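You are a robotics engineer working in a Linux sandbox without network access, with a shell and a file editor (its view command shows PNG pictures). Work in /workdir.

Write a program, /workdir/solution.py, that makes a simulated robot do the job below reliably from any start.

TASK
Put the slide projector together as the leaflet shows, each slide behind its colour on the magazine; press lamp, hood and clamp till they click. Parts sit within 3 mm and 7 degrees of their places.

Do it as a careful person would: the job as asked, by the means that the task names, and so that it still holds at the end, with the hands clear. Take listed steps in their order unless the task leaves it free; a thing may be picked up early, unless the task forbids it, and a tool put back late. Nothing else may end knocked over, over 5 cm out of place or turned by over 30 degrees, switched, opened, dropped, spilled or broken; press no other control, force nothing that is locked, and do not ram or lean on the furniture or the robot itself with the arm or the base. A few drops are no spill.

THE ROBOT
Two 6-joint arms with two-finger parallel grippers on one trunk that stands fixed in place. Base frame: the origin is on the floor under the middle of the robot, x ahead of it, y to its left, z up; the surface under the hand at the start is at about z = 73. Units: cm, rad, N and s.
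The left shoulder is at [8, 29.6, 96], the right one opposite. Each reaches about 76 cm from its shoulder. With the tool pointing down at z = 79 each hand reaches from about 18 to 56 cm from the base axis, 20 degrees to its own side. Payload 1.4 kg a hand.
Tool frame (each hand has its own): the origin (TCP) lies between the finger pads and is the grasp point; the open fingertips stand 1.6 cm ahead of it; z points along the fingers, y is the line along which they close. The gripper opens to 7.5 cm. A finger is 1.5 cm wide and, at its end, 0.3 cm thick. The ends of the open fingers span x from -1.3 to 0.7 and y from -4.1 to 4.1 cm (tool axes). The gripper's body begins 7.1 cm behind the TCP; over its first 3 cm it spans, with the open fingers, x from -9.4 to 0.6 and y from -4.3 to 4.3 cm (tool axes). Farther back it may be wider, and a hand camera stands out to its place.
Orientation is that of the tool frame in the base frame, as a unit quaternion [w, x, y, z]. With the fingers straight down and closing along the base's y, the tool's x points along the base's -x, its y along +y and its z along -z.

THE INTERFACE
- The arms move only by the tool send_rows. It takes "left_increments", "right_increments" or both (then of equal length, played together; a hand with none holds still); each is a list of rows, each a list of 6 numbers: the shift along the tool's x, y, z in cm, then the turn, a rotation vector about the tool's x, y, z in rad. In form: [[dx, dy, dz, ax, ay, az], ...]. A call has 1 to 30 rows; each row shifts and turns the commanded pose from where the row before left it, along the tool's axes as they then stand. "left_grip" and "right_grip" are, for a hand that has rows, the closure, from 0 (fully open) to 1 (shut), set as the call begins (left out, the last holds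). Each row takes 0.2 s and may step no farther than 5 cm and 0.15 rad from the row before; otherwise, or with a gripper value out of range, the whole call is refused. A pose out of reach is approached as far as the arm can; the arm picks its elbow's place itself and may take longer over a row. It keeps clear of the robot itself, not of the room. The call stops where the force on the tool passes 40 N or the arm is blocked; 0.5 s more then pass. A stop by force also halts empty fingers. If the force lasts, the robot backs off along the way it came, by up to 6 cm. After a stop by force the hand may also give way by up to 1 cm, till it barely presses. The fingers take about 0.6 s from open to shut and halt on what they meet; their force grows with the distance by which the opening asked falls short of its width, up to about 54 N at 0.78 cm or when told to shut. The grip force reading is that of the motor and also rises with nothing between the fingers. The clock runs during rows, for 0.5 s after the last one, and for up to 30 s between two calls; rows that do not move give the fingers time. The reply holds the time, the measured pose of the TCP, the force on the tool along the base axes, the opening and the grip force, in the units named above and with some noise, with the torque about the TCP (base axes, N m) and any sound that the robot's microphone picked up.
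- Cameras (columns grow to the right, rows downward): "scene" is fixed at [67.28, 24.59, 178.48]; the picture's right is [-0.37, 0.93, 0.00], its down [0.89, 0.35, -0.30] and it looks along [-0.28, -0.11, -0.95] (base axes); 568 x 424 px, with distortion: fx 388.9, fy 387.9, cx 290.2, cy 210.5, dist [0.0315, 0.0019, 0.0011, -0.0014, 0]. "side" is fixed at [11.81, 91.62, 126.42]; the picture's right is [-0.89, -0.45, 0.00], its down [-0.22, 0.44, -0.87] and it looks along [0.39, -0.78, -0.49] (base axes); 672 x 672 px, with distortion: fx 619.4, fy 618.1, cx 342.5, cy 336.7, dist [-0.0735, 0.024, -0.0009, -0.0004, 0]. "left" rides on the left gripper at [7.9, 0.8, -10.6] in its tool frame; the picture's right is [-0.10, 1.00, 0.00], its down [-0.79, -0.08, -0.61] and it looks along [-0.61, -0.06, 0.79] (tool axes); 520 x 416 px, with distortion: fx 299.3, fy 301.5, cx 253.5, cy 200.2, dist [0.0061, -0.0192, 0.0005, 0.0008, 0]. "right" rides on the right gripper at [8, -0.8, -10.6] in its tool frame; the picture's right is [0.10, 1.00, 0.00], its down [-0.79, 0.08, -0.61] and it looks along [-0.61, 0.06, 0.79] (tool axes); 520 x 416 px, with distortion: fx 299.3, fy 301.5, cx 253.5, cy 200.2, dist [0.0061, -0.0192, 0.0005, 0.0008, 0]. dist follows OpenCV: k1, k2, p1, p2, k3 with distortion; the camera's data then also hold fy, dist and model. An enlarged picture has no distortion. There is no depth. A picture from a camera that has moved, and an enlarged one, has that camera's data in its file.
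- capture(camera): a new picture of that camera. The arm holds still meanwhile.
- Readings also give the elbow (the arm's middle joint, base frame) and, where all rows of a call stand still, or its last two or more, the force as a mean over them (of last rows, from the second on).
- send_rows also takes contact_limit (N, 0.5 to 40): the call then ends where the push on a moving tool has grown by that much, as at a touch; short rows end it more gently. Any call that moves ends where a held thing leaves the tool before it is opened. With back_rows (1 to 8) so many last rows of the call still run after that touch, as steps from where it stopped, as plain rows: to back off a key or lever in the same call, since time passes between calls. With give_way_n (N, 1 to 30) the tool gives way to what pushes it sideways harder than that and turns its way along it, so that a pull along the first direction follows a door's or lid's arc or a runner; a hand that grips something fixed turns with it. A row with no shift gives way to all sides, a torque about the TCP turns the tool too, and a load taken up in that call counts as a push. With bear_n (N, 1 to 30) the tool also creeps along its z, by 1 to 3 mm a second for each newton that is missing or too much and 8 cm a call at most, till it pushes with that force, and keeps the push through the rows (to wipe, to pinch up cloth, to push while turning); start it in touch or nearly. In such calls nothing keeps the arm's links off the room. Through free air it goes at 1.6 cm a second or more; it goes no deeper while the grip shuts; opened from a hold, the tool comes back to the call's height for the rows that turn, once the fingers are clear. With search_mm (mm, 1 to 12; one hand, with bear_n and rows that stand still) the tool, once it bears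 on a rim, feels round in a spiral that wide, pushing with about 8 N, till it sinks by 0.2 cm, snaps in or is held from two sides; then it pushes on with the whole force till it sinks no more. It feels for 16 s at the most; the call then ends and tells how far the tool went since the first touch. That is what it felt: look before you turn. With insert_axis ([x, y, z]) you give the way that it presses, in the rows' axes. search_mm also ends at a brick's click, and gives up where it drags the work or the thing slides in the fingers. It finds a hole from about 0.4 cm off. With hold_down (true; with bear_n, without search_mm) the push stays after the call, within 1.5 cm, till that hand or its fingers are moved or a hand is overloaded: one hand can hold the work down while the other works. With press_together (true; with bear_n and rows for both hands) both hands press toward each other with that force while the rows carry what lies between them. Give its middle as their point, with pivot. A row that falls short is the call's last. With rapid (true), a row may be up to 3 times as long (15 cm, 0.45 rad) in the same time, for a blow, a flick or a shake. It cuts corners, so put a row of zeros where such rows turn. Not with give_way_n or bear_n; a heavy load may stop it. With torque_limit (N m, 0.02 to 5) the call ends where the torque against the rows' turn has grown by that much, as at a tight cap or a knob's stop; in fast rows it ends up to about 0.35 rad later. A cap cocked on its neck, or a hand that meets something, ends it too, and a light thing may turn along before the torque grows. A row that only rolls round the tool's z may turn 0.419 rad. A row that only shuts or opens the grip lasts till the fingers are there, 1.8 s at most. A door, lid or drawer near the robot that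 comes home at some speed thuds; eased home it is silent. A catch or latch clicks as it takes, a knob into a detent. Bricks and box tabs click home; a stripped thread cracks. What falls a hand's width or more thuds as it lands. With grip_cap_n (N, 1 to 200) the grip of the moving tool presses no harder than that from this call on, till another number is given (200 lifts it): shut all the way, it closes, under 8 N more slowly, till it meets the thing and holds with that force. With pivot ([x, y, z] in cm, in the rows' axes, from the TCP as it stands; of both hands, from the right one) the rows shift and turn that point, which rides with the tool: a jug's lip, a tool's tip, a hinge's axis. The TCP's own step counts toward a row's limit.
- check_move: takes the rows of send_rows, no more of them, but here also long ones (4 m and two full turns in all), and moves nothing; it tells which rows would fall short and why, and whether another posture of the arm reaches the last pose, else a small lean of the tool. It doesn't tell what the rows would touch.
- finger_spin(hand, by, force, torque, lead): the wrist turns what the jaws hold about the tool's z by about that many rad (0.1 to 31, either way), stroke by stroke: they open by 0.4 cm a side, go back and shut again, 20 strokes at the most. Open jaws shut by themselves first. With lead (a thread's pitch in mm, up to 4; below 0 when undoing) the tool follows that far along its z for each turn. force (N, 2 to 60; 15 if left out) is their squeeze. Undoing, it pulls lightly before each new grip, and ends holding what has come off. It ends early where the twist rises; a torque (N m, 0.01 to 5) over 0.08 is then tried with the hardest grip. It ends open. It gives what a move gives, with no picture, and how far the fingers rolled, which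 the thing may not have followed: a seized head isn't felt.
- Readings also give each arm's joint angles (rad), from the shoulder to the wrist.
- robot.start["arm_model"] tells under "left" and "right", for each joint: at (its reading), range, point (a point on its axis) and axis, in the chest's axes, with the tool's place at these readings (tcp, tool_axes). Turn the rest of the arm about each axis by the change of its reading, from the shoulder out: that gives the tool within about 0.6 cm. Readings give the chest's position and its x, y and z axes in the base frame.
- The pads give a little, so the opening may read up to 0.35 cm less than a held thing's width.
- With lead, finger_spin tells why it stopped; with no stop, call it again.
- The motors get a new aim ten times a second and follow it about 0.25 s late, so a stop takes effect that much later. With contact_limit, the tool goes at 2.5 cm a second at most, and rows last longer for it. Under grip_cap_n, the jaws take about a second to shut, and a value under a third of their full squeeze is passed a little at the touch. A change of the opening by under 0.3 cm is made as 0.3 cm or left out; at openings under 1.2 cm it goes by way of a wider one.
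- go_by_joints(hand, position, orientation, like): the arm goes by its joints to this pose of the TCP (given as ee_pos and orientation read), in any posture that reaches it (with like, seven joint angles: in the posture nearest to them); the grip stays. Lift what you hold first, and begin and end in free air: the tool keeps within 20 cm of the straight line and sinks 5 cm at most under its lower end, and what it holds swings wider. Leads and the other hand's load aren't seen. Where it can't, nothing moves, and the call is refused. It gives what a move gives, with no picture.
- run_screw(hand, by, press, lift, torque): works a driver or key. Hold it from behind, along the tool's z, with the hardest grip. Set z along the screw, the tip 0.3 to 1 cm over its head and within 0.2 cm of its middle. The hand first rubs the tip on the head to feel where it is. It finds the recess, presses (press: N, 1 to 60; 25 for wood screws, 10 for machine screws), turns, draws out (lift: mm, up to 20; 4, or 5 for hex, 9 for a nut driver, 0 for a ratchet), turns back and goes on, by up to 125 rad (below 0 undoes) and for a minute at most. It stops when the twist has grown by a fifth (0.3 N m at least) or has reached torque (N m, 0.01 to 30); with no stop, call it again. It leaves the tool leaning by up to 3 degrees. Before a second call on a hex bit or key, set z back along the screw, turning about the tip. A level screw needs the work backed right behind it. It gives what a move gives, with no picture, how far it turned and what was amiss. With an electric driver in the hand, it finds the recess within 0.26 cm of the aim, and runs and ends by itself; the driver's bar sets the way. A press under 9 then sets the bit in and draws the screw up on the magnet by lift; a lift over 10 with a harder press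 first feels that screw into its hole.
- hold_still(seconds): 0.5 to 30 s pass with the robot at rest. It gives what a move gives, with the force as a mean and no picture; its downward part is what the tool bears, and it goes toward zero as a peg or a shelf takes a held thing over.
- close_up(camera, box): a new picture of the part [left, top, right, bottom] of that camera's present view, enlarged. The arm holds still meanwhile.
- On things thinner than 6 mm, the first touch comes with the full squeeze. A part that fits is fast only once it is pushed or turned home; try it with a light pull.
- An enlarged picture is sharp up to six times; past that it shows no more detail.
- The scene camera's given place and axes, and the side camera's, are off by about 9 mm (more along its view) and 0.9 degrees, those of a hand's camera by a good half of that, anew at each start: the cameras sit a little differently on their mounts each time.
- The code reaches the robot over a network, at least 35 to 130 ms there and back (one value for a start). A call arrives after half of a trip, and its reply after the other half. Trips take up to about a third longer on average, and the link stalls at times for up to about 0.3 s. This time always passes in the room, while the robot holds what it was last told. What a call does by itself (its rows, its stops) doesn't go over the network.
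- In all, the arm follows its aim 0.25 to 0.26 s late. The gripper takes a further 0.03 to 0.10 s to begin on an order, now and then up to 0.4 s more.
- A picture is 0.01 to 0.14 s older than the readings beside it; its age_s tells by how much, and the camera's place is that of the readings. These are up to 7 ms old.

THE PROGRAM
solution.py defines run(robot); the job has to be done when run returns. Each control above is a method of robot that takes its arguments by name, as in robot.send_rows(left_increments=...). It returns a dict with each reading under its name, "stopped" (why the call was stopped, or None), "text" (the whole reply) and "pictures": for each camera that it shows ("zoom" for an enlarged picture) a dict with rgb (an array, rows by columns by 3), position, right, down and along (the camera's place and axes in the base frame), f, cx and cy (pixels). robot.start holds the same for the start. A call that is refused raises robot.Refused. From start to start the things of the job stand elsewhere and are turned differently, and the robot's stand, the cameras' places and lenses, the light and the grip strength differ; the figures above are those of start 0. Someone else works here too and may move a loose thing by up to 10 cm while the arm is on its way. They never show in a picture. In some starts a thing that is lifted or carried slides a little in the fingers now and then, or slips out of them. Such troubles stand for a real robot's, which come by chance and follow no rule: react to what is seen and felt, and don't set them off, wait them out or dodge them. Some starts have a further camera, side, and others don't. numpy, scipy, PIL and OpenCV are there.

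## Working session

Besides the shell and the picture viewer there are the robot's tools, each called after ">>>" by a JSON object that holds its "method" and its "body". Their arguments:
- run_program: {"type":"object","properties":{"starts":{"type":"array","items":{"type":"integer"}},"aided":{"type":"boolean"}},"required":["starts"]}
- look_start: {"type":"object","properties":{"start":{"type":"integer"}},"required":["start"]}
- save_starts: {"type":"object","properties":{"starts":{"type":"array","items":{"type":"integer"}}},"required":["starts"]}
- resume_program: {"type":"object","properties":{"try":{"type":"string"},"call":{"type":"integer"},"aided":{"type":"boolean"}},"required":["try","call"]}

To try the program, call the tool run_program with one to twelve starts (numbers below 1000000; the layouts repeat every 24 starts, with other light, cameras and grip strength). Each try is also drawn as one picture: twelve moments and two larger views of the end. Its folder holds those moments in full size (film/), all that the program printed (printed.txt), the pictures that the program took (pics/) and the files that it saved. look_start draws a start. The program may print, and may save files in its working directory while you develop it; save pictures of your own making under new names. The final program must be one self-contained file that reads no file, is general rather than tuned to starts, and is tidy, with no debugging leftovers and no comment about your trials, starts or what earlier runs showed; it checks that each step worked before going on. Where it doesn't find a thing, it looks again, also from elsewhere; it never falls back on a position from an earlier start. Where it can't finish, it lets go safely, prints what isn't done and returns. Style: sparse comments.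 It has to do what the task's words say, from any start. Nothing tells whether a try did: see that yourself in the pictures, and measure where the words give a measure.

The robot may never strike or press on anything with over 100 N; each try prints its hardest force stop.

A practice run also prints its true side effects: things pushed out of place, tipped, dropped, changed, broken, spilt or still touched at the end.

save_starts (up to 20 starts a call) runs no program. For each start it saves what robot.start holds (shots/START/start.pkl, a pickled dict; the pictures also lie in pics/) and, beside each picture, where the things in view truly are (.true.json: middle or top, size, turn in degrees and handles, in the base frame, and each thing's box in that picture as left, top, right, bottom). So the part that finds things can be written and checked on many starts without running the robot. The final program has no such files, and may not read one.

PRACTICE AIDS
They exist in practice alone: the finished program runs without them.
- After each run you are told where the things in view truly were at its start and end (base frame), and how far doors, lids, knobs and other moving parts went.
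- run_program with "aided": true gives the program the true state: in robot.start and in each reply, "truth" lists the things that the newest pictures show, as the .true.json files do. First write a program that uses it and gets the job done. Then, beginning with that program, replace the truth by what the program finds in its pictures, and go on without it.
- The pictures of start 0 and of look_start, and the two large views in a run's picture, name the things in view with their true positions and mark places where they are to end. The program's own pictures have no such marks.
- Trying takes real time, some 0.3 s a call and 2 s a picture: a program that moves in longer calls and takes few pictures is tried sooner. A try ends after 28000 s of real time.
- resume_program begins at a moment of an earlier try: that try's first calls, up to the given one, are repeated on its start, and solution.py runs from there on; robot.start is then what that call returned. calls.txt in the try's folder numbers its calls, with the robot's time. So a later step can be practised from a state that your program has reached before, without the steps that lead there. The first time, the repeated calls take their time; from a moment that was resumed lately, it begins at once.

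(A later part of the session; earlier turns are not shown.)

```bash
cd /workdir && cat src/world.py
```

```text
class Filter:
    """One Kalman filter for the errors of the arms and cameras and for the poses of all that stands free."""

    def __init__(self):
        self.cov, self.blocks = np.zeros((0, 0)), {}

    def reset(self, owner, cov):
        if owner not in self.blocks:
            self.blocks[owner] = slice(len(self.cov), len(self.cov) + len(cov))
            self.cov = np.pad(self.cov, (0, len(cov)))
        k = self.blocks[owner]
        self.cov[k], self.cov[:, k] = 0, 0
        self.cov[k, k] = cov

    def loosen(self, owner, cov, keep=1.0):
        k = self.blocks[owner]
        self.cov[k] *= np.reshape(keep, (-1, 1))
        self.cov[:, k] *= keep
        self.cov[k, k] += cov

    def rows(self, terms):
        H = np.zeros((6, len(self.cov)))
        for owner, J in terms:
            H[:, self.blocks[owner]] += J
        return H

    def doubt(self, terms):
        H = self.rows(terms)
        return H @ self.cov @ H.T

    def tie(self, owner, terms, cov):
        """Lets an owner's error be the given sum of other errors, plus some of its own."""
        self.reset(owner, cov)
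        H, k = self.rows(terms), self.blocks[owner]
        across = H @ self.cov
        self.cov[k] += across
        self.cov[:, k] += across.T
        self.cov[k, k] += across @ H.T

    def update(self, terms, info, vector, noise):
        H = self.rows(terms)
        gain = self.cov @ H.T @ np.linalg.inv(np.eye(6) + info @ (H @ self.cov @ H.T + noise))
        self.cov -= gain @ info @ H @ self.cov
        self.cov = (self.cov + self.cov.T) / 2
        step = gain @ vector
        for owner, k in self.blocks.items():
            owner.nudge(step[k])


def both(T):
    return np.kron(np.eye(2), T[:3, :3])


class Place:
    """An estimated pose, free or riding on a parent."""

    def __init__(self, local, parent=None):
        self.local, self.parent, self.surprises = local, parent, 0.0

    @property
    def pose(self):
        return self.parent.pose @ self.local if self.parent else self.local

    def nudge(self, delta):
        self.local = moved(self.local, delta)

    def terms(self, point):
        """How each estimated error moves a point that rides on this place."""
        own = carry(self.pose[:3, 3], point)
        return [(self, own @ both(self.parent.pose)), *self.parent.terms(point)] if self.parent else [(self, own)]


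class Thing(Place):
    def __init__(self, name, pose):
        super().__init__(pose)
        self.name, self.kind = name, name.rstrip(' 12')
        self.model, self.seen, self.sky = MODELS[self.kind], 0, 0.2

    @property
    def centre(self):
        return apply(self.pose, self.model.centre)

    @property
    def inverted(self):
        return self.sky < -0.03


def pose_of(picture):
    return frame(Rot.from_matrix(np.stack([picture[k] for k in ('right', 'down', 'along')], 1)).as_matrix(), picture['position'])


class Arm:
    """Where a hand truly is, from its readings and the estimated errors of its joints and its mounting."""

    DOUBT = np.concatenate([np.full(6, 0.04), np.full(3, 0.5), np.full(3, 0.014), np.full(6, 0.005), np.full(6, 0.003)]) ** 2
    MASSES = np.array([0, 0.7, 0.7, 0.4, 0.4, 0.7]) * 0.098

    def __init__(self, side, start):
        self.side, self.kin = side, Kinematics(start['arm_model'][side], np.array(start['chest position']))
        self.error = np.zeros(len(self.DOUBT))
        self.set(self.take(start))
        picture = start['pictures'][side]
        self.lens = {k: picture[k] for k in ('f', 'cx', 'cy')} | {'size': np.array(picture['rgb'].shape[1::-1])}
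        self.mount = inv(self.read) @ pose_of(picture)
        self.camera = Place(self.mount, self)
        self.aim, self.rests, self.width = self.read, 3, 0.0

    def take(self, reply):
        w, x, y, z = reply[self.side + '_orientation']
        self.opening, self.squeeze = reply[self.side + '_opening'], reply[self.side + '_grasp_force']
        self.force = np.array(reply[self.side + '_wrist_force'])
        return frame(Rot.from_quat([x, y, z, w]).as_matrix(), reply[self.side + '_ee_pos'])

    def set(self, read):
        self.read, self.q = read, self.kin.solve(read)[0]
        self.nudge(0)

    def axes(self, q):
        """The joints' axes, points on them, and the torque of the arm's weight on each."""
        links = [np.eye(4), *self.kin.chain(q)]
        axes = np.array([T[:3, :3] @ a for T, a in zip(links, self.kin.axis)])
        points = np.array([apply(T, p) for T, p in zip(links, self.kin.point)])
        weights = np.array([apply(T, p) for T, p in zip(links[1:], self.kin.point[[1, 2, 3, 4, 5, 5]])])
        torque = [np.cross(weights[j:] - points[j], -EZ).T @ self.MASSES[j:] @ axes[j] for j in range(6)]
        return axes, points, np.array(torque)

    def skeleton(self, q):
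        joints, T = self.axes(q)[1], self.kin.forward(q)
        hand = apply(T, [(0, 0, 0), (0, 0, 4), (7, 0, -11), (-6, 0, -8), (-4.4, 0, -15)])
        return np.vstack([np.linspace(joints[2], joints[3], 4), joints[4], hand])

    def hides(self, eye, thing):
        return thing.parent is self or np.linalg.norm(np.cross(self.skeleton(self.q) - eye, unit(thing.centre - eye)), axis=1).min() < 7

    def offsets(self, q):
        return self.error[:6] + self.error[12:18] * self.axes(q)[2] + self.error[18:]

    def nudge(self, delta):
        self.error = self.error + delta
        self.stand = moved(shift(self.kin.base), self.error[6:12]) @ shift(-self.kin.base)
        self.pose = self.stand @ self.kin.forward(self.q + self.offsets(self.q)) @ inv(self.kin.forward(self.q)) @ self.read

    def terms(self, point):
        axes, points, torque = self.axes(self.q + self.error[:6])
        J = np.vstack([np.cross(axes, point - points).T, axes.T])
        return [(self, np.hstack([J, carry(self.kin.base, point), J * torque, J]))]

    def solve(self, T):
        """Joint readings for true poses, the reach left over and the distance from the joint stops."""
        q, spare, _ = self.kin.solve(inv(self.stand) @ T)
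        q = q - self.error[:6]
        return q, spare, np.minimum(q - self.kin.range[:, 0], self.kin.range[:, 1] - q).min(-1)

    def true(self, q):
        return self.stand @ self.kin.forward(q + self.error[:6])

    def reading(self, T):
        q = self.solve(T)[0]
        return self.kin.forward(q + self.error[:6] - self.offsets(q))


FLAT = spread([0, 0, 0.03], [0.1, 0.1, 0])
BLUR = spread(0.02, 0.1)


def blur(eye, thing):
    """What a fit leaves open: distance and angles of small things, and the place in its own plane of a held plate seen edge-on."""
    ray, A = 0.015 * (thing.centre - eye) / thing.model.radius, both(thing.pose)
    edge_on = thing.kind in PLATES and isinstance(thing.parent, Arm) and abs(unit(ray) @ thing.pose[:3, 0]) < 0.2
    return BLUR + np.pad(np.outer(ray, ray), (0, 3)) + spread(0, 1.5 / thing.model.radius) + edge_on * A @ spread([0, 3, 3], [60, 0, 0]) @ A.T


def lengthwise(T):
    return spread([0.3, 0.3, 0.2], 3) + np.pad(9 * np.outer(T[:3, 0], T[:3, 0]), (0, 3))


def in_range(P):
    return 15 < P[0] < 105 and abs(P[1]) < 80


class World:
    """What is known about the arms, the cameras and the things on the table."""

    def __init__(self, start):
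        self.filter, self.things, self.last_seen, self.taken_from = Filter(), {}, {}, {}
        self.arms = [Arm(side, start) for side in ('left', 'right')]
        for arm in self.arms:
            self.unlearn(arm)
        self.overhead = Place(pose_of(start['pictures']['scene']))
        A = both(self.overhead.pose)
        self.filter.reset(self.overhead, A @ spread([0.4, 0.4, 1.3], 0.6) @ A.T)
        self.outline, self.looks, self.missed, self.refuted = np.zeros((0, 3)), 0, [], []

    def __getitem__(self, name):
        return self.things[name]

    def unlearn(self, arm):
        arm.nudge(-arm.error)
        arm.camera.local, arm.camera.surprises = arm.mount, 0.0
        self.filter.reset(arm, np.diag(arm.DOUBT))
        self.filter.reset(arm.camera, spread(0.45, 0.4))

    def scene(self, without=(), hands=False):
        out = [(t.model, t.pose) for t in self.things.values() if t not in without] + [(BEAM, np.eye(4))]
        return out + [(finger_model(round(arm.opening, 2)), arm.pose) for arm in self.arms if hands]

    def riders(self, place):
        return [r for t in self.things.values() if t.parent is place for r in (t, *self.riders(t))]

    def follow(self, arm, read):
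        """Takes a new reading; the play in the joints is drawn anew as they turn."""
        before = arm.q
        arm.set(read)
        keep = np.ones(len(arm.DOUBT))
        keep[18:] = np.exp(-(np.abs(arm.q - before) + 0.3 * np.abs(arm.q - before).max()) / 0.3)
        self.filter.loosen(arm, np.diag(arm.DOUBT * (1 - keep ** 2)), keep)
        arm.nudge(arm.error * (keep - 1))

    def level(self, P):
        """The height of what lies under points: the table, a tray or the projector's deck."""
        height = np.zeros(np.shape(P)[:-1])
        for name, half, top in (('optics tray', (10.7, 15), BOARD), ('slide tray', (10.7, 15), BOARD), ('projector', (13.5, 8.8), DECK)):
            if name in self.things:
                height = np.maximum(height, top * (np.abs(apply(inv(self[name].pose), P)[..., :2]) < half).all(-1))
        return TOP + height

    def seen_from(self, camera, place):
        point = place.pose[:3, 3]
        return place.terms(point) + [(owner, -J) for owner, J in camera.terms(point)]

    def absorb(self, view, camera, place, result, noise=BLUR):
        """Takes a fit into the filter; it must have been made with the camera's present pose."""
        seen, cov = inv(camera.pose) @ result.pose, self.filter.cov
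        for _ in range(1 + 2 * (np.abs(difference(result.pose, place.pose)).max() > 0.5)):
            self.filter.cov = cov.copy()
            vector = result.info @ difference(camera.pose @ seen, place.pose) + result.pull
            self.filter.update(self.seen_from(camera, place), result.info, vector, noise)
        view.pose = camera.pose

    def measure(self, view, camera, thing, extra=0, start=None, near=None):
        """Fits a thing near where it is believed to be, or near some other pose."""
        cov, riders = 2.5 * self.filter.doubt(self.seen_from(camera, thing)) + spread(0.08, 0.4) + extra, self.riders(thing)
        carried = [(t.model, inv(thing.pose) @ t.pose) for t in riders]
        return fit(view, thing.model, thing.pose if near is None else near, cov, self.scene([thing, *riders], True), carried, start)

    def best_along(self, view, camera, thing, result):
        """Most edges of a long part still fit when it has shifted lengthwise, so clearly better fits are sought along its axis."""
        other = self.measure(view, camera, thing, lengthwise(result.pose), near=result.pose)
        better = other.good and other.count > 100 and other.support > result.support + 0.04 and apart(other.pose, result.pose)[0] > 0.9
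        return self.best_along(view, camera, thing, other) if better else result

    def weigh_sky(self, view, slide):
        """Adds up how much brighter the upper half of a slide's picture looks, which tells the way up."""
        facing = unit(view.eye - slide.centre) @ slide.pose[:3, 0]
        uv = view.project(apply(slide.pose, np.vstack([FILM, -FILM]) + 0.16 * np.sign(facing) * EX))
        clear = view.holds(uv) & (view.cast(uv, [(slide.model, slide.pose), *self.scene([slide], True)])[1] == 0)
        upper, lower = shades(sample(view.rgb, uv))[:, 0].reshape(2, -1)
        slide.sky += np.clip(3 * abs(facing) - 0.6, 0, 1) * (clear.reshape(2, -1).all(0) * (upper - lower)).mean()

    def upset(self, thing):
        """How a thing may have moved unseen: slid in the fingers, been pushed along the table, or knocked."""
        if isinstance(thing.parent, Arm):
            point, cov = np.array([0, 0, 0.7]), spread([0.5, 0.03, 0.5], [1.5, 10, 1.5])
        else:
            point = apply(thing.local, thing.model.centre)
            cov = spread([3.5, 3.5, 0.01], [0.05, 0.05, 10]) if thing.model.radius > 10 else spread([0.8, 0.8, 0.4], 12)
        lever = carry(point, thing.local[:3, 3])
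        return lever @ cov @ lever.T

    def screened(self, view, thing):
        """Tells whether other things hide so much of a part that the rest would fit a false pose."""
        seen, whole = [len(Edges(view, thing.model, thing.pose, self.scene(without, True), 8).index) for without in ([thing], self.things.values())]
        return seen < 0.65 * whole

    def confirm(self, view, camera, thing, suspect=False):
        """Measures a thing, also farther off where it fits badly or is suspect, and learns from a good fit."""
        result = self.measure(view, camera, thing)
        if thing.parent and thing.parent is camera.parent and self.screened(view, thing):
            return result
        if result.count > 40 and not result.good:
            result = max(result, self.measure(view, camera, thing, start=result.pose), key=lambda f: f.merit)
        among_likes, wide = thing.kind in PLATES and isinstance(thing.parent, Thing) and not result.false, self.upset(thing)
        if thing.model.radius > 10 and result.count > 300:
            camera.surprises = 0.8 * camera.surprises + (not result.good or result.cost > 10)
        jumped = result.good and result.cost > 10 and thing.parent is None
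        if jumped and not suspect and thing.model.radius > 10 and result.count < 200:
            return result
        if (suspect and not among_likes) or (result.count > 150 and not result.good and thing.parent is None):
            A = both(thing.parent.pose) if thing.parent else np.eye(6) * (1 if suspect or thing.model.radius < 10 else 0.25)
            other = self.measure(view, camera, thing, A @ wide @ A.T)
            least = result.support + (0.1 if result.good else 0.05 if result.fair else -0.02)
            if isinstance(thing.parent, Thing):
                least = max(result.support + 0.12, 0.55 - 0.12 * result.false) if other.count > 100 and self.oddness(thing.name, other.pose) < 1 else 1
            if other.good and other.support > least:
                result, jumped = other, True
        if suspect and thing.kind in LONG and (other := self.best_along(view, camera, thing, result)) is not result:
            result, jumped, wide = other, True, wide + lengthwise(thing.local)
        if jumped:
            self.filter.loosen(thing, wide)
        if result.good or (result.fair and suspect):
            self.absorb(view, camera, thing, result, blur(view.eye, thing))
            thing.seen = self.looks
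            if thing.kind in LABELS:
                self.weigh_sky(view, thing)
        elif result.count > 150 and result.support < (0.31 if result.count > 300 else 0.22) and thing.model.radius > 5:
            self.missed.append(thing)
        return result

    def observe(self, view, camera, focus=None):
        """Learns from all that a view shows, the large things first; returns the fit of the thing in focus."""
        self.looks, self.missed = self.looks + 1, []
        loose = [t for t in self.things.values() if t is not focus and t.name != 'leaflet' and (t.parent is None or t.model.radius > 5)]
        near = [t for t in loose if view.depth(t.centre) > 3 and view.holds(view.project(t.centre), -t.model.radius * view.f / view.depth(t.centre))]
        counts = {t: len(Edges(view, t.model, t.pose, self.scene([t], True), 8).index) for t in near}
        for thing in sorted(near, key=lambda t: -counts[t] * t.model.radius ** 0.5):
            if counts[thing] >= 20:
                self.confirm(view, camera, thing)
        return self.confirm(view, camera, focus, True) if focus else None

    def put(self, name, pose, cov, parent=None):
        thing = self.things.setdefault(name, Thing(name, pose))
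        thing.parent, thing.local = parent, inv(parent.pose) @ pose if parent else pose
        A = both(inv(parent.pose)) if parent else np.eye(6)
        self.filter.reset(thing, A @ cov @ A.T)
        return thing

    def forget(self, thing):
        self.last_seen[thing.name] = self.things.pop(thing.name).centre

    def hand_over(self, thing, parent, cov):
        """Lets a thing ride on another parent, or on none, from where it now is."""
        pose = thing.pose
        terms = thing.terms(pose[:3, 3]) + [(o, -J) for o, J in (parent.terms(pose[:3, 3]) if parent else [])]
        A = both(inv(parent.pose)) if parent else np.eye(6)
        own = sum(J for o, J in terms if o is thing)
        cov = cov + self.filter.doubt([(thing, own)])
        self.filter.tie(thing, [(o, A @ J) for o, J in terms if o is not thing], A @ cov @ A.T)
        thing.parent, thing.local = parent, inv(parent.pose) @ pose if parent else pose

    def adopt(self, view, camera, name, result):
        """Starts a thing anew from a fit; large things lie flat on the table."""
        T, model = result.pose, MODELS[name.rstrip(' 12')]
        if model.radius > 10:
            flat = frame(rot(EZ, np.arctan2(T[1, 0], T[0, 0])), T[:3, 3] + (T[:3, 3] - view.eye) * (TOP - T[2, 3]) / (T[2, 3] - view.eye[2]))
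            thing = self.put(name, flat, FLAT + spread([5, 5, 0], [0, 0, 10]))
        else:
            lever = carry(apply(T, model.centre), T[:3, 3])
            thing = self.put(name, T, lever @ spread([3, 3, 0.35], [5, 5, 15]) @ lever.T)
            thing.sky = 0.0
        self.absorb(view, camera, thing, result, BLUR if model.radius > 10 and name != 'leaflet' else 9 * BLUR + spread(0.3, 1) * (name == 'leaflet'))
        return thing

    def oddness(self, name, T):
        """How much speaks against a pose: another thing is there, it was not there before, it leans or has toppled, or it is on the dark projector."""
        model = MODELS[kind := name.rstrip(' 12')]
        centre, core = apply(T, model.centre), apply(T, 0.3 * model.centre + 0.7 * model.skin(0.8))
        others = [t for t in self.things.values() if t.name != name and model.radius < 10]
        shared = max([(t.model.distance(apply(inv(t.pose), core + 0.6 * EZ * (t.model.radius > 10))) < 0.12).mean() for t in others], default=0)
        refuted = sum(n == name and np.linalg.norm(P - centre) < 0.42 * model.radius for n, P in self.refuted)
        fallen = sum([name != 'projector' and self.on_deck(centre), kind == 'magazine' and T[2, 2] < 0]) * (0.15 if name in self.taken_from else 0.4)
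        leans = kind in PLATES and 0.3 < abs(T[2, 0]) < 0.9 and name not in self.taken_from
        return (shared > 0.35) + 0.15 * refuted + 0.1 * leans + fallen

    def on_deck(self, P):
        return self.level(P) > TOP + BOARD

    def discover(self, survey, camera, name, least=0.3):
        """Looks for a thing all over a view, and starts it anew where it is found."""
        kind, thing = name.rstrip(' 12'), self.things.get(name)
        scene = self.scene([thing, *self.riders(thing)] if thing else [], True)
        if MODELS[kind].radius > 10:
            found = survey.find(kind, scene, allowed=in_range, count=2)
        else:
            over_deck = lambda P: self.on_deck(P + (survey.view.eye - P) * (DECK + 1) / (survey.view.eye[2] - TOP))
            in_reach = lambda P: in_range(P) and min(reach_to(arm, P) for arm in self.arms) < 80
            found = survey.find(kind, scene, self.level, lambda P: in_reach(P) and not over_deck(P), 4)
            found += survey.find(kind, scene, lambda P: TOP + DECK, over_deck, 2)
        if name in self.taken_from:
            # A part that has left the fingers may lean on something, or be back where it came from.
            for result in sorted(found, key=lambda f: -f.merit)[:6]:
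                found.append(survey.refit(kind, result.pose, [1, 1, 1.5], 15, scene))
                found[-1].merit -= 0.07
            found.append(survey.refit(kind, self.taken_from[name], 0.3, 3, scene))
        merit, result = max(((f.merit - self.oddness(name, f.pose), f) for f in found), key=lambda pair: pair[0])
        if merit > least:
            thing = self.adopt(survey.view, camera, name, result)
            survey.take(thing.model, thing.pose)
        return merit > least

    def find_trays(self, survey):
        """Finds the two trays and what stands in their holders."""
        view = survey.view
        first = survey.find('board', self.scene(), allowed=in_range)[0].pose
        second = survey.find('board', self.scene(), allowed=lambda P: in_range(P) and np.linalg.norm(P - first[:3, 3]) > 25)[0].pose
        ways = [[T, T @ turn(EZ, np.pi)] for T in (first, second)]
        holder = lambda T, x: T @ shift(x, HOLDER_Y, BOARD + 2.5)
        colours = lambda T: np.array([[survey.agreement(MODELS[c], holder(T, x)) for c in LABELS] for x, _ in SLIDE_HOLDERS])
        k, slides = max(((k, T) for k in (0, 1) for T in ways[k]), key=lambda way: colours(way[1]).max(1).sum())
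        optics = max(ways[1 - k], key=lambda T: sum(survey.check(name, holder(T, x), spread(0.2, 2), self.scene()).merit
                                                    for name, x in (('mirror', -7.5), ('filter', 7.5))))
        for name, T in (('slide tray', inv(view.pose) @ slides), ('optics tray', inv(view.pose) @ optics)):
            result = survey.check(name, view.pose @ T, spread([0.3, 0.3, 0.7], 1), self.scene())
            if result.merit > 0.3:
                self.adopt(view, self.overhead, name, result)
        held, around = [], self.scene()
        if 'optics tray' in self.things:
            held += [(name, holder(self['optics tray'].pose, x), 'optics tray', 0.15) for name, x in (('mirror', -7.5), ('filter', 7.5))]
        if 'slide tray' in self.things:
            T = self['slide tray'].pose
            held += [(LABELS[c], holder(T, SLIDE_HOLDERS[h][0]), 'slide tray', 0.15) for h, c in zip(*linear_sum_assignment(-colours(T)))]
            held.append(('lens', T @ shift(LENS_REST[0] + LENS_OFFSET, LENS_REST[1], 3.31), 'slide tray', 0.5))
        for name, T, tray, least in held:
            if survey.check(name, T, spread(0.08, 1), around + [(MODELS[n], P) for n, P, _, _ in held if n != name]).merit > least:
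                survey.take(self.put(name, T, spread([0.06, 0.06, 0.03], [1.5, 1.5, 1]), self[tray]).model, T)

    def take_stock(self, survey, fitted=()):
        """Checks what is known against a view from overhead, and looks for all that is missing or has moved."""
        view, merits = survey.view, {}
        self.looks += 1
        for thing in sorted(self.things.values(), key=lambda t: -t.model.radius):
            if thing.model.radius > 10:
                merits[thing.name] = float(thing.name == 'leaflet' or self.confirm(view, self.overhead, thing, True).good)
            elif thing.name not in fitted and not any(arm.hides(view.eye, thing) for arm in self.arms):
                merits[thing.name] = survey.check(thing.kind, thing.pose, spread(0.15, 2), self.scene([thing], True)).merit + 0.2 * bool(thing.parent)
                if thing.kind in LONG and not thing.parent and merits[thing.name] > 0.35:
                    self.discover(survey, self.overhead, thing.name, merits[thing.name] + 0.1)
            if 'tray' not in thing.name and merits.get(thing.name, 1) > 0.35:
                survey.take(thing.model, thing.pose, 0 if thing.name == 'projector' else -1)
        if not merits.get('projector'):
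            self.discover(survey, self.overhead, 'projector')
        if not any('tray' in name for name in self.things):
            self.find_trays(survey)
        for name in ('leaflet', 'hood', 'magazine', 'lens', 'clamp', 'lamp', 'condenser 1', 'condenser 2', 'mirror', 'filter', *LABELS):
            if name not in self.things or merits.get(name, 1) <= 0.35:
                self.discover(survey, self.overhead, name, 0.45 if name in self.things else 0.3)
        if not len(self.outline):
            self.outline = view.on_level(survey.outline, TOP)
```

```bash
cd /workdir && cat src/kin.py | head -70; cat t89.py; cat resume.py; cat d5.py; cat brief.sh; cat ed.py
```

```text
import re
from collections import Counter
from contextlib import suppress
from functools import lru_cache
from itertools import islice, product

import cv2
import numpy as np
from numpy.lib.stride_tricks import sliding_window_view
from scipy.optimize import linear_sum_assignment
from scipy.spatial import ConvexHull
from scipy.spatial.transform import Rotation as Rot

EX, EY, EZ = np.eye(3)
TOP = 73.0


def unit(v):
    v = np.asarray(v, float)
    return v / np.linalg.norm(v, axis=-1, keepdims=True)


def rot(axis, angle=1.0):
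    return Rot.from_rotvec(np.asarray(axis, float) * angle).as_matrix()


def rotvec(R):
    return Rot.from_matrix(R[..., :3, :3]).as_rotvec()


def frame(R=np.eye(3), p=(0, 0, 0)):
    T = np.eye(4)
    T[:3, :3], T[:3, 3] = R, p
    return T


def shift(x, y=None, z=None):
    return frame(p=x if y is None else (x, y, z))


def turn(axis, angle):
    return frame(rot(axis, angle))


def inv(T):
    return frame(T[:3, :3].T, -T[:3, :3].T @ T[:3, 3])


def apply(T, P):
    return np.asarray(P, float) @ T[:3, :3].T + T[:3, 3]


def wrap(a):
    return (a + np.pi) % (2 * np.pi) - np.pi


def carry(start, end):
    """Matrix that restates a small motion (shift, turn) about the point start as one about the point end."""
    A = np.eye(6)
    A[:3, 3:] = np.cross(np.eye(3), np.subtract(end, start)).T
    return A


class Kinematics:
    """Closed-form model of one arm, with its sizes taken from the robot's own description."""

    def __init__(self, model, chest):
        keep = [0, 1, 3, 4, 5, 6]
        self.at = np.array(model['at'])[keep]
        self.range = np.array(model['range'])[keep]
from t86 import *
from t55 import yaw
def show2(m,t):
    if isinstance(m,Stroke): return f'stroke {"LR"[m.a]} {m.way[-1].round(1)} F={m.force} cost={m.cost:.1f} tilt={np.degrees(np.arccos(-m.first.tool(m.a,0)[0][2,2])):.0f} at {apply(m.first.grasps.poses[0],[0,0,1.5]).round(1)} -> {m.second.centre.round(1)} {yaw(m.second.pose)}'
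    G=m.first.grasps; T=G.poses[m.g]; k=m.first.best[m.a,m.g]; P=m.first.tool(m.a,m.g)[0]
    return f"{'LR'[m.a]} g={m.g} w={G.widths[m.g]} cost={m.cost:.2f} skew={np.degrees(m.first.skews[k]):.0f} tilt={np.degrees(np.arccos(-P[2,2])):.0f} direct={m.second.holder is not None}"
if __name__=='__main__':
  name=sys.argv[1]
  for seed in map(int,sys.argv[2:]):
    job=upto(seed,name); W=job.world; t=W[name]
    for n in range(4):
        m=plan_pick(W,t,job.goal(t),0,n)
        print(seed,name,t.centre.round(1),yaw(t.pose),round(hardship(W,t,W.scene([t])),1),show2(m,t),flush=True)
        if not isinstance(m,Stroke): break
        t.local=m.second.pose
# python resume.py RUN n [bodyfile]: builds a dev solution that goes on from call n of RUN with the beliefs of that moment; the body defines go(self)
import sys, os, pickle, base64, zlib, subprocess, numpy as np
def dump(job):
    W = job.world; key = {W.overhead: 'overhead', **{a: a.side for a in W.arms}, **{a.camera: a.side + ' cam' for a in W.arms}, **{t: t.name for t in W.things.values()}}
    return dict(cov=W.filter.cov, blocks={key[o]: k for o, k in W.filter.blocks.items() if o in key}, overhead=W.overhead.local, outline=W.outline, looks=W.looks,
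                arms=[dict(error=a.error, aim=a.aim, rests=a.rests, width=a.width, read=a.read, opening=a.opening, cam=a.camera.local) for a in W.arms],
                things=[(t.name, t.local, key.get(t.parent), t.seen) for t in W.things.values()], done=job.done, clicked=job.clicked, pulls=job.pulls)
LOAD = '''
def load_state(job, S):
    W = job.world; W.filter.cov, W.overhead.local, W.outline, W.looks = S['cov'], S['overhead'], S['outline'], S['looks']
    for a, d in zip(W.arms, S['arms']):
        a.error, a.aim, a.rests, a.width, a.opening, a.camera.local = d['error'], d['aim'], d['rests'], d['width'], d['opening'], d['cam']; a.set(d['read'])
    W.things = {n: Thing(n, T) for n, T, _, _ in S['things']}
    key = {'overhead': W.overhead, **{a.side: a for a in W.arms}, **{a.side + ' cam': a.camera for a in W.arms}, **W.things}
    for n, _, p, s in S['things']: W[n].parent, W[n].seen = key.get(p), s
    W.filter.blocks = {key[n]: k for n, k in S['blocks'].items()}
    job.done, job.clicked, job.pulls = set(S['done']), S['clicked'], S['pulls']
    return job
'''
def state(run, n):
    f = f'/workdir/runs/{run}/state{n}.pkl'
    if not os.path.exists(f):
        from replay import replay
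        from dev import loadlog
        ns, job = replay(f'/workdir/runs/{run}', n); S = dump(job); S['start'] = loadlog(f'/workdir/runs/{run}')[0][2]
        for c, p in S['start']['pictures'].items(): p['rgb'] = np.zeros(job.robot.start['pictures'][c]['rgb'].shape, np.uint8)
        pickle.dump(S, open(f, 'wb'))
    return pickle.load(open(f, 'rb'))
def job_at(run, n, ns):
    S = state(run, n); exec(LOAD, ns)
    return ns['load_state'](ns['Job'](type('R', (), {'start': S['start']})), S)
if __name__ == '__main__':
    run, n = sys.argv[1], int(sys.argv[2]); S = state(run, n)
    body = open(sys.argv[3]).read() if len(sys.argv) > 3 else 'def go(self):\n    self.fit_parts()\n'
    open('x.py', 'w').write(f'''
import base64, zlib
S = pickle.loads(zlib.decompress(base64.b64decode({base64.b64encode(zlib.compress(pickle.dumps(S)))!r})))
{LOAD}
{body}
_init = Job.__init__
def init(self, robot):
    robot.start = S['start']; robot.last = {{'clock': 0}}; _init(self, robot); load_state(self, S)
Job.__init__, Job.assemble = init, go
''')
    subprocess.run(['./build.sh', 'dev', 'x.py'])
def trial(self, skew, tilt, tip):
    W = self.world; t = W['hood']; arm = self.arms[0]
    yaw = lambda T: np.arctan2(T[1, 0], T[0, 0])
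    def pose():
        R = leaning(np.radians(skew), np.radians(tilt))
        return t.pose @ frame(R, np.array(tip) - R @ [0.05, 0, 1.55])
    for f in islice(self.views_of(t), 1): pass
    T = pose(); print('hood', t.centre.round(1), np.degrees(yaw(t.pose)).round(), t.pose[:3, 2].round(2), 'spare', arm.solve(T)[1:], 'clear', clearance(T, hand_at(7.5), 0, [(t.model, t.pose)], 1), ease(arm, T[None], 3))
    way = self.clear_above(arm, raised(T, BACK_OFF * way_out(T)), 7.5)[::-1]
    self.travel(arm, way[0], 7.5)
    self.move(arm, [*way, raised(T, 2.8 * way_out(T))], steady=True)
    self.inspect(arm, t); T = pose()
    self.move(arm, [raised(T, 2.2 * way_out(T)), T], 0.4, steady=True, lag=0.6)
    self.move(arm, [T], steady=True, lag=0.6)
    print('off', (arm.pose - T)[:3, 3].round(2))
    self.grip(arm, 0, grip_cap_n=30); print('opening', arm.opening, (arm.pose - T)[:3, 3].round(2))
    for _ in range(3):
        if arm.opening > 3.0:
            self.grip(arm, min(arm.opening + 0.6, 7.5)); self.grip(arm, 0); print('opening', arm.opening, (arm.pose - T)[:3, 3].round(2))
    self.robot.capture(camera='left')
    self.grip(arm, 5); self.move(arm, [raised(T, 5 * way_out(T))])
    self.world.forget(t); self.survey(); t = W['hood']
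    for f in islice(self.views_of(t), 1): pass
    print('hood', t.centre.round(1), np.degrees(yaw(t.pose)).round(), 'tip at', apply(inv(t.pose) @ T, [0.05, 0, 1.55]).round(1))
def go(self):
    trial(self, -48, 60, (-1.8, -0.3, 7.65))
Job.finish = lambda self: None
#!/bin/bash
# brief.sh RUN [from-regex]
awk "/${2:-.}/{f=1} f" runs/$1/trace.txt | grep -v '^    ' | grep -v '^  \(approach\|close_on\|set_in\|post_w\|open_and\|\*\|press\|in_seat False \[ *[0-9][0-9]\|stock\)' | awk '{k=$1 $2 $3; if (k!=p) print; p=k}' | cut -c1-170
def sub(path, old, new, count=1):
    s=open(path).read()
    assert old in s, (path, old[:60])
    open(path,'w').write(s.replace(old,new) if count==0 else s.replace(old,new,count))
def cut(path, a, b, new):
    s=open(path).read(); i=s.index(a); j=s.index(b,i) if b else len(s)
    open(path,'w').write(s[:i]+new+s[j:])
```

```bash
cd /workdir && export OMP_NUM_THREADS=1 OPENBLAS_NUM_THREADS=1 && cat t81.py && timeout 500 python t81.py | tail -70
```

```text
# skewed grasps in logged runs and how they ended
import glob,re,sys
exec(open('lib.py').read())
rows=[]
for f in sorted(glob.glob('runs/0[456]*/trace.txt')):
    if int(f[5:8])<41: continue
    L=open(f).read().split('\n'); name=None; last=None
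    for i,l in enumerate(L):
        m=re.match(r'\s*== (.*) \(call',l)
        if m: name=m.group(1)
        m=re.match(r'\s*plan_pick (\w) g=(\d+) w=([\d.]+) cost=([\d.]+) skew=(-?\d+) tilts (\d+)',l)
        if m: last=m.groups()
        if l.strip().startswith('close_on') and last and name:
            res='ok'
            for k in L[i+1:i+25]:
                if 'plan_place' in k: break
                if k.startswith('the '): res=k[4:30]; break
            rows.append((name,f[5:-10],)+last+(res,)); last=None
from collections import Counter
c=Counter()
for r in rows:
    kind=r[0].split()[0]; kind='slide' if kind in LABELS else kind
    c[kind,abs(int(r[6])),r[8]=='ok']+=1
for kind in sorted({k[0] for k in c}):
    print(kind,{s:(c[kind,s,True],c[kind,s,False]) for s in (0,12,24,36,48)})
G=grasps_of('hood')
for r in rows:
    if r[0]=='hood' and (abs(int(r[6]))>=24 or r[8]!='ok'):
        T=G.poses[int(r[3])]
        print(r[1:],np.round(apply(T,[-0.2,0,.75]),1) if int(r[1][:3])>=48 else '',np.round(T[:3,2],1))
clamp {0: (197, 9), 12: (1, 0), 24: (0, 2), 36: (0, 0), 48: (0, 0)}
condenser {0: (230, 14), 12: (0, 0), 24: (0, 0), 36: (0, 0), 48: (0, 0)}
filter {0: (110, 2), 12: (1, 0), 24: (0, 0), 36: (0, 0), 48: (0, 0)}
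hood {0: (130, 20), 12: (11, 0), 24: (3, 0), 36: (15, 7), 48: (0, 16)}
lamp {0: (252, 4), 12: (0, 0), 24: (0, 0), 36: (0, 0), 48: (0, 0)}
lens {0: (110, 7), 12: (0, 0), 24: (1, 0), 36: (0, 0), 48: (0, 0)}
magazine {0: (120, 10), 12: (1, 0), 24: (0, 0), 36: (0, 0), 48: (0, 0)}
mirror {0: (110, 1), 12: (0, 0), 24: (0, 0), 36: (0, 0), 48: (0, 0)}
slide {0: (762, 8), 12: (1, 1), 24: (1, 5), 36: (1, 1), 48: (1, 2)}
('047_start1016', 'L', '221', '2.90', '3.19', '0', '15', 'hood slipped out of the fi')  [-0.3  0.  -1. ]
('047_start1042', 'L', '13', '2.90', '1.30', '0', '42', 'fingers did not close on t')  [ 0.6  0.  -0.8]
('047_start1042', 'L', '52', '2.90', '0.84', '0', '42', 'fingers did not close on t')  [ 0.6  0.  -0.8]
('047_start1042', 'L', '91', '2.90', '0.99', '0', '42', 'fingers did not close on t')  [ 0.6  0.  -0.8]
('047_start1042', 'L', '128', '2.90', '1.01', '0', '48', 'fingers did not close on t')  [ 0.7  0.  -0.7]
('047_start1042', 'L', '167', '2.90', '1.01', '0', '48', 'fingers did not close on t')  [ 0.7  0.  -0.7]
('047_start1042', 'L', '206', '2.90', '1.02', '0', '48', 'fingers did not close on t')  [ 0.7  0.  -0.7]
('047_start1042', 'L', '47', '2.90', '2.27', '0', '67', 'fingers did not close on t')  [ 0.9  0.  -0.4]
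('047_start1042', 'L', '13', '2.90', '2.28', '0', '42', 'fingers did not close on t')  [ 0.6  0.  -0.8]
('047_start1042', 'L', '52', '2.90', '2.30', '0', '42', 'fingers did not close on t')  [ 0.6  0.  -0.8]
('047_start1042', 'L', '7', '2.90', '2.30', '0', '67', 'fingers did not close on t')  [ 0.9  0.  -0.4]
('047_start1042', 'L', '86', '2.90', '2.33', '0', '67', 'fingers did not close on t')  [ 0.9  0.  -0.4]
('047_start1042', 'L', '91', '2.90', '2.43', '0', '42', 'fingers did not close on t')  [ 0.6  0.  -0.8]
('047_start1042', 'L', '128', '2.90', '2.51', '0', '48', 'fingers did not close on t')  [ 0.7  0.  -0.7]
('047_start1042', 'L', '167', '2.90', '2.51', '0', '48', 'fingers did not close on t')  [ 0.7  0.  -0.7]
('048_start0', 'L', '492', '2.90', '3.43', '24', '45', 'ok') [-0.6  0.   8.5] [ 0.7  0.  -0.7]
('049_start184', 'L', '631', '2.90', '7.67', '48', '62', 'fingers did not close on t') [2.  0.  8.4] [ 0.9  0.  -0.5]
('049_start184', 'L', '631', '2.90', '9.42', '48', '61', 'fingers did not close on t') [2.  0.  8.4] [ 0.9  0.  -0.5]
('049_start184', 'L', '561', '2.90', '5.77', '36', '59', 'ok') [0.8 0.  8.4] [ 0.9  0.  -0.5]
('049_start186', 'L', '561', '2.90', '8.18', '-48', '60', 'fingers did not close on t') [0.8 0.  8.4] [ 0.9  0.  -0.5]
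('049_start186', 'L', '490', '2.90', '7.72', '-36', '60', 'ok') [-0.7  0.   8.4] [ 0.9  0.  -0.5]
('050_start188', 'L', '654', '2.90', '0.63', '0', '38', 'hood slipped out of the fi') [2.2 0.  8.5] [-0.6  0.  -0.8]
('050_start191', 'L', '517', '2.90', '5.16', '36', '60', 'ok') [-0.3  0.   8.4] [-0.9  0.  -0.5]
('051_start12', 'L', '1004', '0.25', '12.10', '24', '67', 'ok') [ 0.  -3.6  1.2] [0.7 0.  0.7]
('053_start208', 'L', '631', '2.90', '7.66', '48', '61', 'fingers did not close on t') [2.  0.  8.4] [ 0.9  0.  -0.5]
('053_start208', 'L', '561', '2.90', '6.34', '36', '59', 'ok') [0.8 0.  8.4] [ 0.9  0.  -0.5]
('053_start215', 'L', '153', '2.90', '5.14', '36', '60', 'ok') [-0.5  0.   8. ] [-0.9  0.  -0.5]
('054_start23', 'L', '517', '2.90', '5.15', '36', '60', 'ok') [-0.3  0.   8.4] [-0.9  0.  -0.5]
('055_start226', 'L', '17', '2.90', '0.18', '0', '22', 'hood slipped out of the fi') [-4.1  0.   8. ] [ 0.4  0.  -0.9]
('057_start232', 'L', '631', '2.90', '7.63', '48', '61', 'fingers did not close on t') [2.  0.  8.4] [ 0.9  0.  -0.5]
('057_start232', 'L', '630', '2.90', '9.38', '36', '68', 'fingers did not close on t') [2.  0.  8.4] [ 0.9  0.  -0.4]
('057_start232', 'L', '561', '2.90', '5.62', '36', '59', 'ok') [0.8 0.  8.4] [ 0.9  0.  -0.5]
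('057_start234', 'L', '561', '2.90', '8.23', '-48', '60', 'fingers did not close on t') [0.8 0.  8.4] [ 0.9  0.  -0.5]
('057_start234', 'L', '630', '2.90', '7.58', '-36', '67', 'fingers did not close on t') [2.  0.  8.4] [ 0.9  0.  -0.4]
('057_start234', 'L', '490', '2.90', '6.52', '-36', '60', 'ok') [-0.7  0.   8.4] [ 0.9  0.  -0.5]
('059_start237', 'L', '203', '2.90', '2.89', '0', '63', 'hood is not where it was') [2.2 0.  8. ] [ 0.9  0.  -0.4]
('059_start237', 'L', '203', '2.90', '4.97', '0', '63', 'hood has moved') [2.2 0.  8. ] [ 0.9  0.  -0.4]
('059_start237', 'L', '203', '2.90', '6.53', '0', '63', 'hood has moved') [2.2 0.  8. ] [ 0.9  0.  -0.4]
('060_start256', 'L', '631', '2.90', '7.74', '48', '62', 'fingers did not close on t') [2.  0.  8.4] [ 0.9  0.  -0.5]
('060_start256', 'L', '630', '2.90', '9.12', '36', '67', 'left arm was stopped: stop') [2.  0.  8.4] [ 0.9  0.  -0.4]
('060_start256', 'L', '560', '2.90', '4.98', '24', '66', 'ok') [0.8 0.  8.4] [ 0.9  0.  -0.4]
('060_start258', 'L', '561', '2.90', '8.12', '-48', '60', 'fingers did not close on t') [0.8 0.  8.4] [ 0.9  0.  -0.5]
('060_start258', 'L', '631', '2.90', '7.86', '-48', '60', 'fingers did not close on t') [2.  0.  8.4] [ 0.9  0.  -0.5]
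('060_start258', 'L', '490', '2.90', '6.34', '-36', '60', 'ok') [-0.7  0.   8.4] [ 0.9  0.  -0.5]
('060_start280', 'L', '631', '2.90', '7.68', '48', '61', 'fingers did not close on t') [2.  0.  8.4] [ 0.9  0.  -0.5]
('060_start280', 'L', '630', '2.90', '9.41', '36', '67', 'fingers did not close on t') [2.  0.  8.4] [ 0.9  0.  -0.4]
('060_start280', 'L', '561', '2.90', '5.40', '36', '59', 'ok') [0.8 0.  8.4] [ 0.9  0.  -0.5]
('060_start282', 'L', '561', '2.90', '8.19', '-48', '60', 'fingers did not close on t') [0.8 0.  8.4] [ 0.9  0.  -0.5]
('060_start282', 'L', '490', '2.90', '6.58', '-36', '60', 'ok') [-0.7  0.   8.4] [ 0.9  0.  -0.5]
('061_start256', 'L', '631', '2.90', '7.67', '48', '61', 'fingers did not close on t') [2.  0.  8.4] [ 0.9  0.  -0.5]
('061_start256', 'L', '630', '2.90', '8.09', '36', '67', 'fingers did not close on t') [2.  0.  8.4] [ 0.9  0.  -0.4]
('061_start256', 'L', '562', '2.90', '4.93', '36', '51', 'ok') [0.9 0.  8.5] [ 0.8  0.  -0.6]
('061_start304', 'L', '631', '2.90', '7.65', '48', '62', 'fingers did not close on t') [2.  0.  8.4] [ 0.9  0.  -0.5]
('061_start304', 'L', '274', '2.90', '8.06', '36', '67', 'fingers did not close on t') [-4.3  0.   8.4] [ 0.9  0.  -0.4]
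('061_start304', 'L', '561', '2.90', '5.81', '36', '60', 'ok') [0.8 0.  8.4] [ 0.9  0.  -0.5]
('061_start306', 'L', '561', '2.90', '8.21', '-48', '60', 'fingers did not close on t') [0.8 0.  8.4] [ 0.9  0.  -0.5]
('061_start328', 'L', '631', '2.90', '7.68', '48', '62', 'fingers did not close on t') [2.  0.  8.4] [ 0.9  0.  -0.5]
('061_start328', 'L', '630', '2.90', '8.15', '36', '67', 'fingers did not close on t') [2.  0.  8.4] [ 0.9  0.  -0.4]
('061_start328', 'L', '561', '2.90', '5.03', '36', '58', 'ok') [0.8 0.  8.4] [ 0.9  0.  -0.5]
('061_start330', 'L', '561', '2.90', '8.20', '-48', '60', 'fingers did not close on t') [0.8 0.  8.4] [ 0.9  0.  -0.5]
('061_start330', 'L', '490', '2.90', '7.19', '-36', '60', 'ok') [-0.7  0.   8.4] [ 0.9  0.  -0.5]
```

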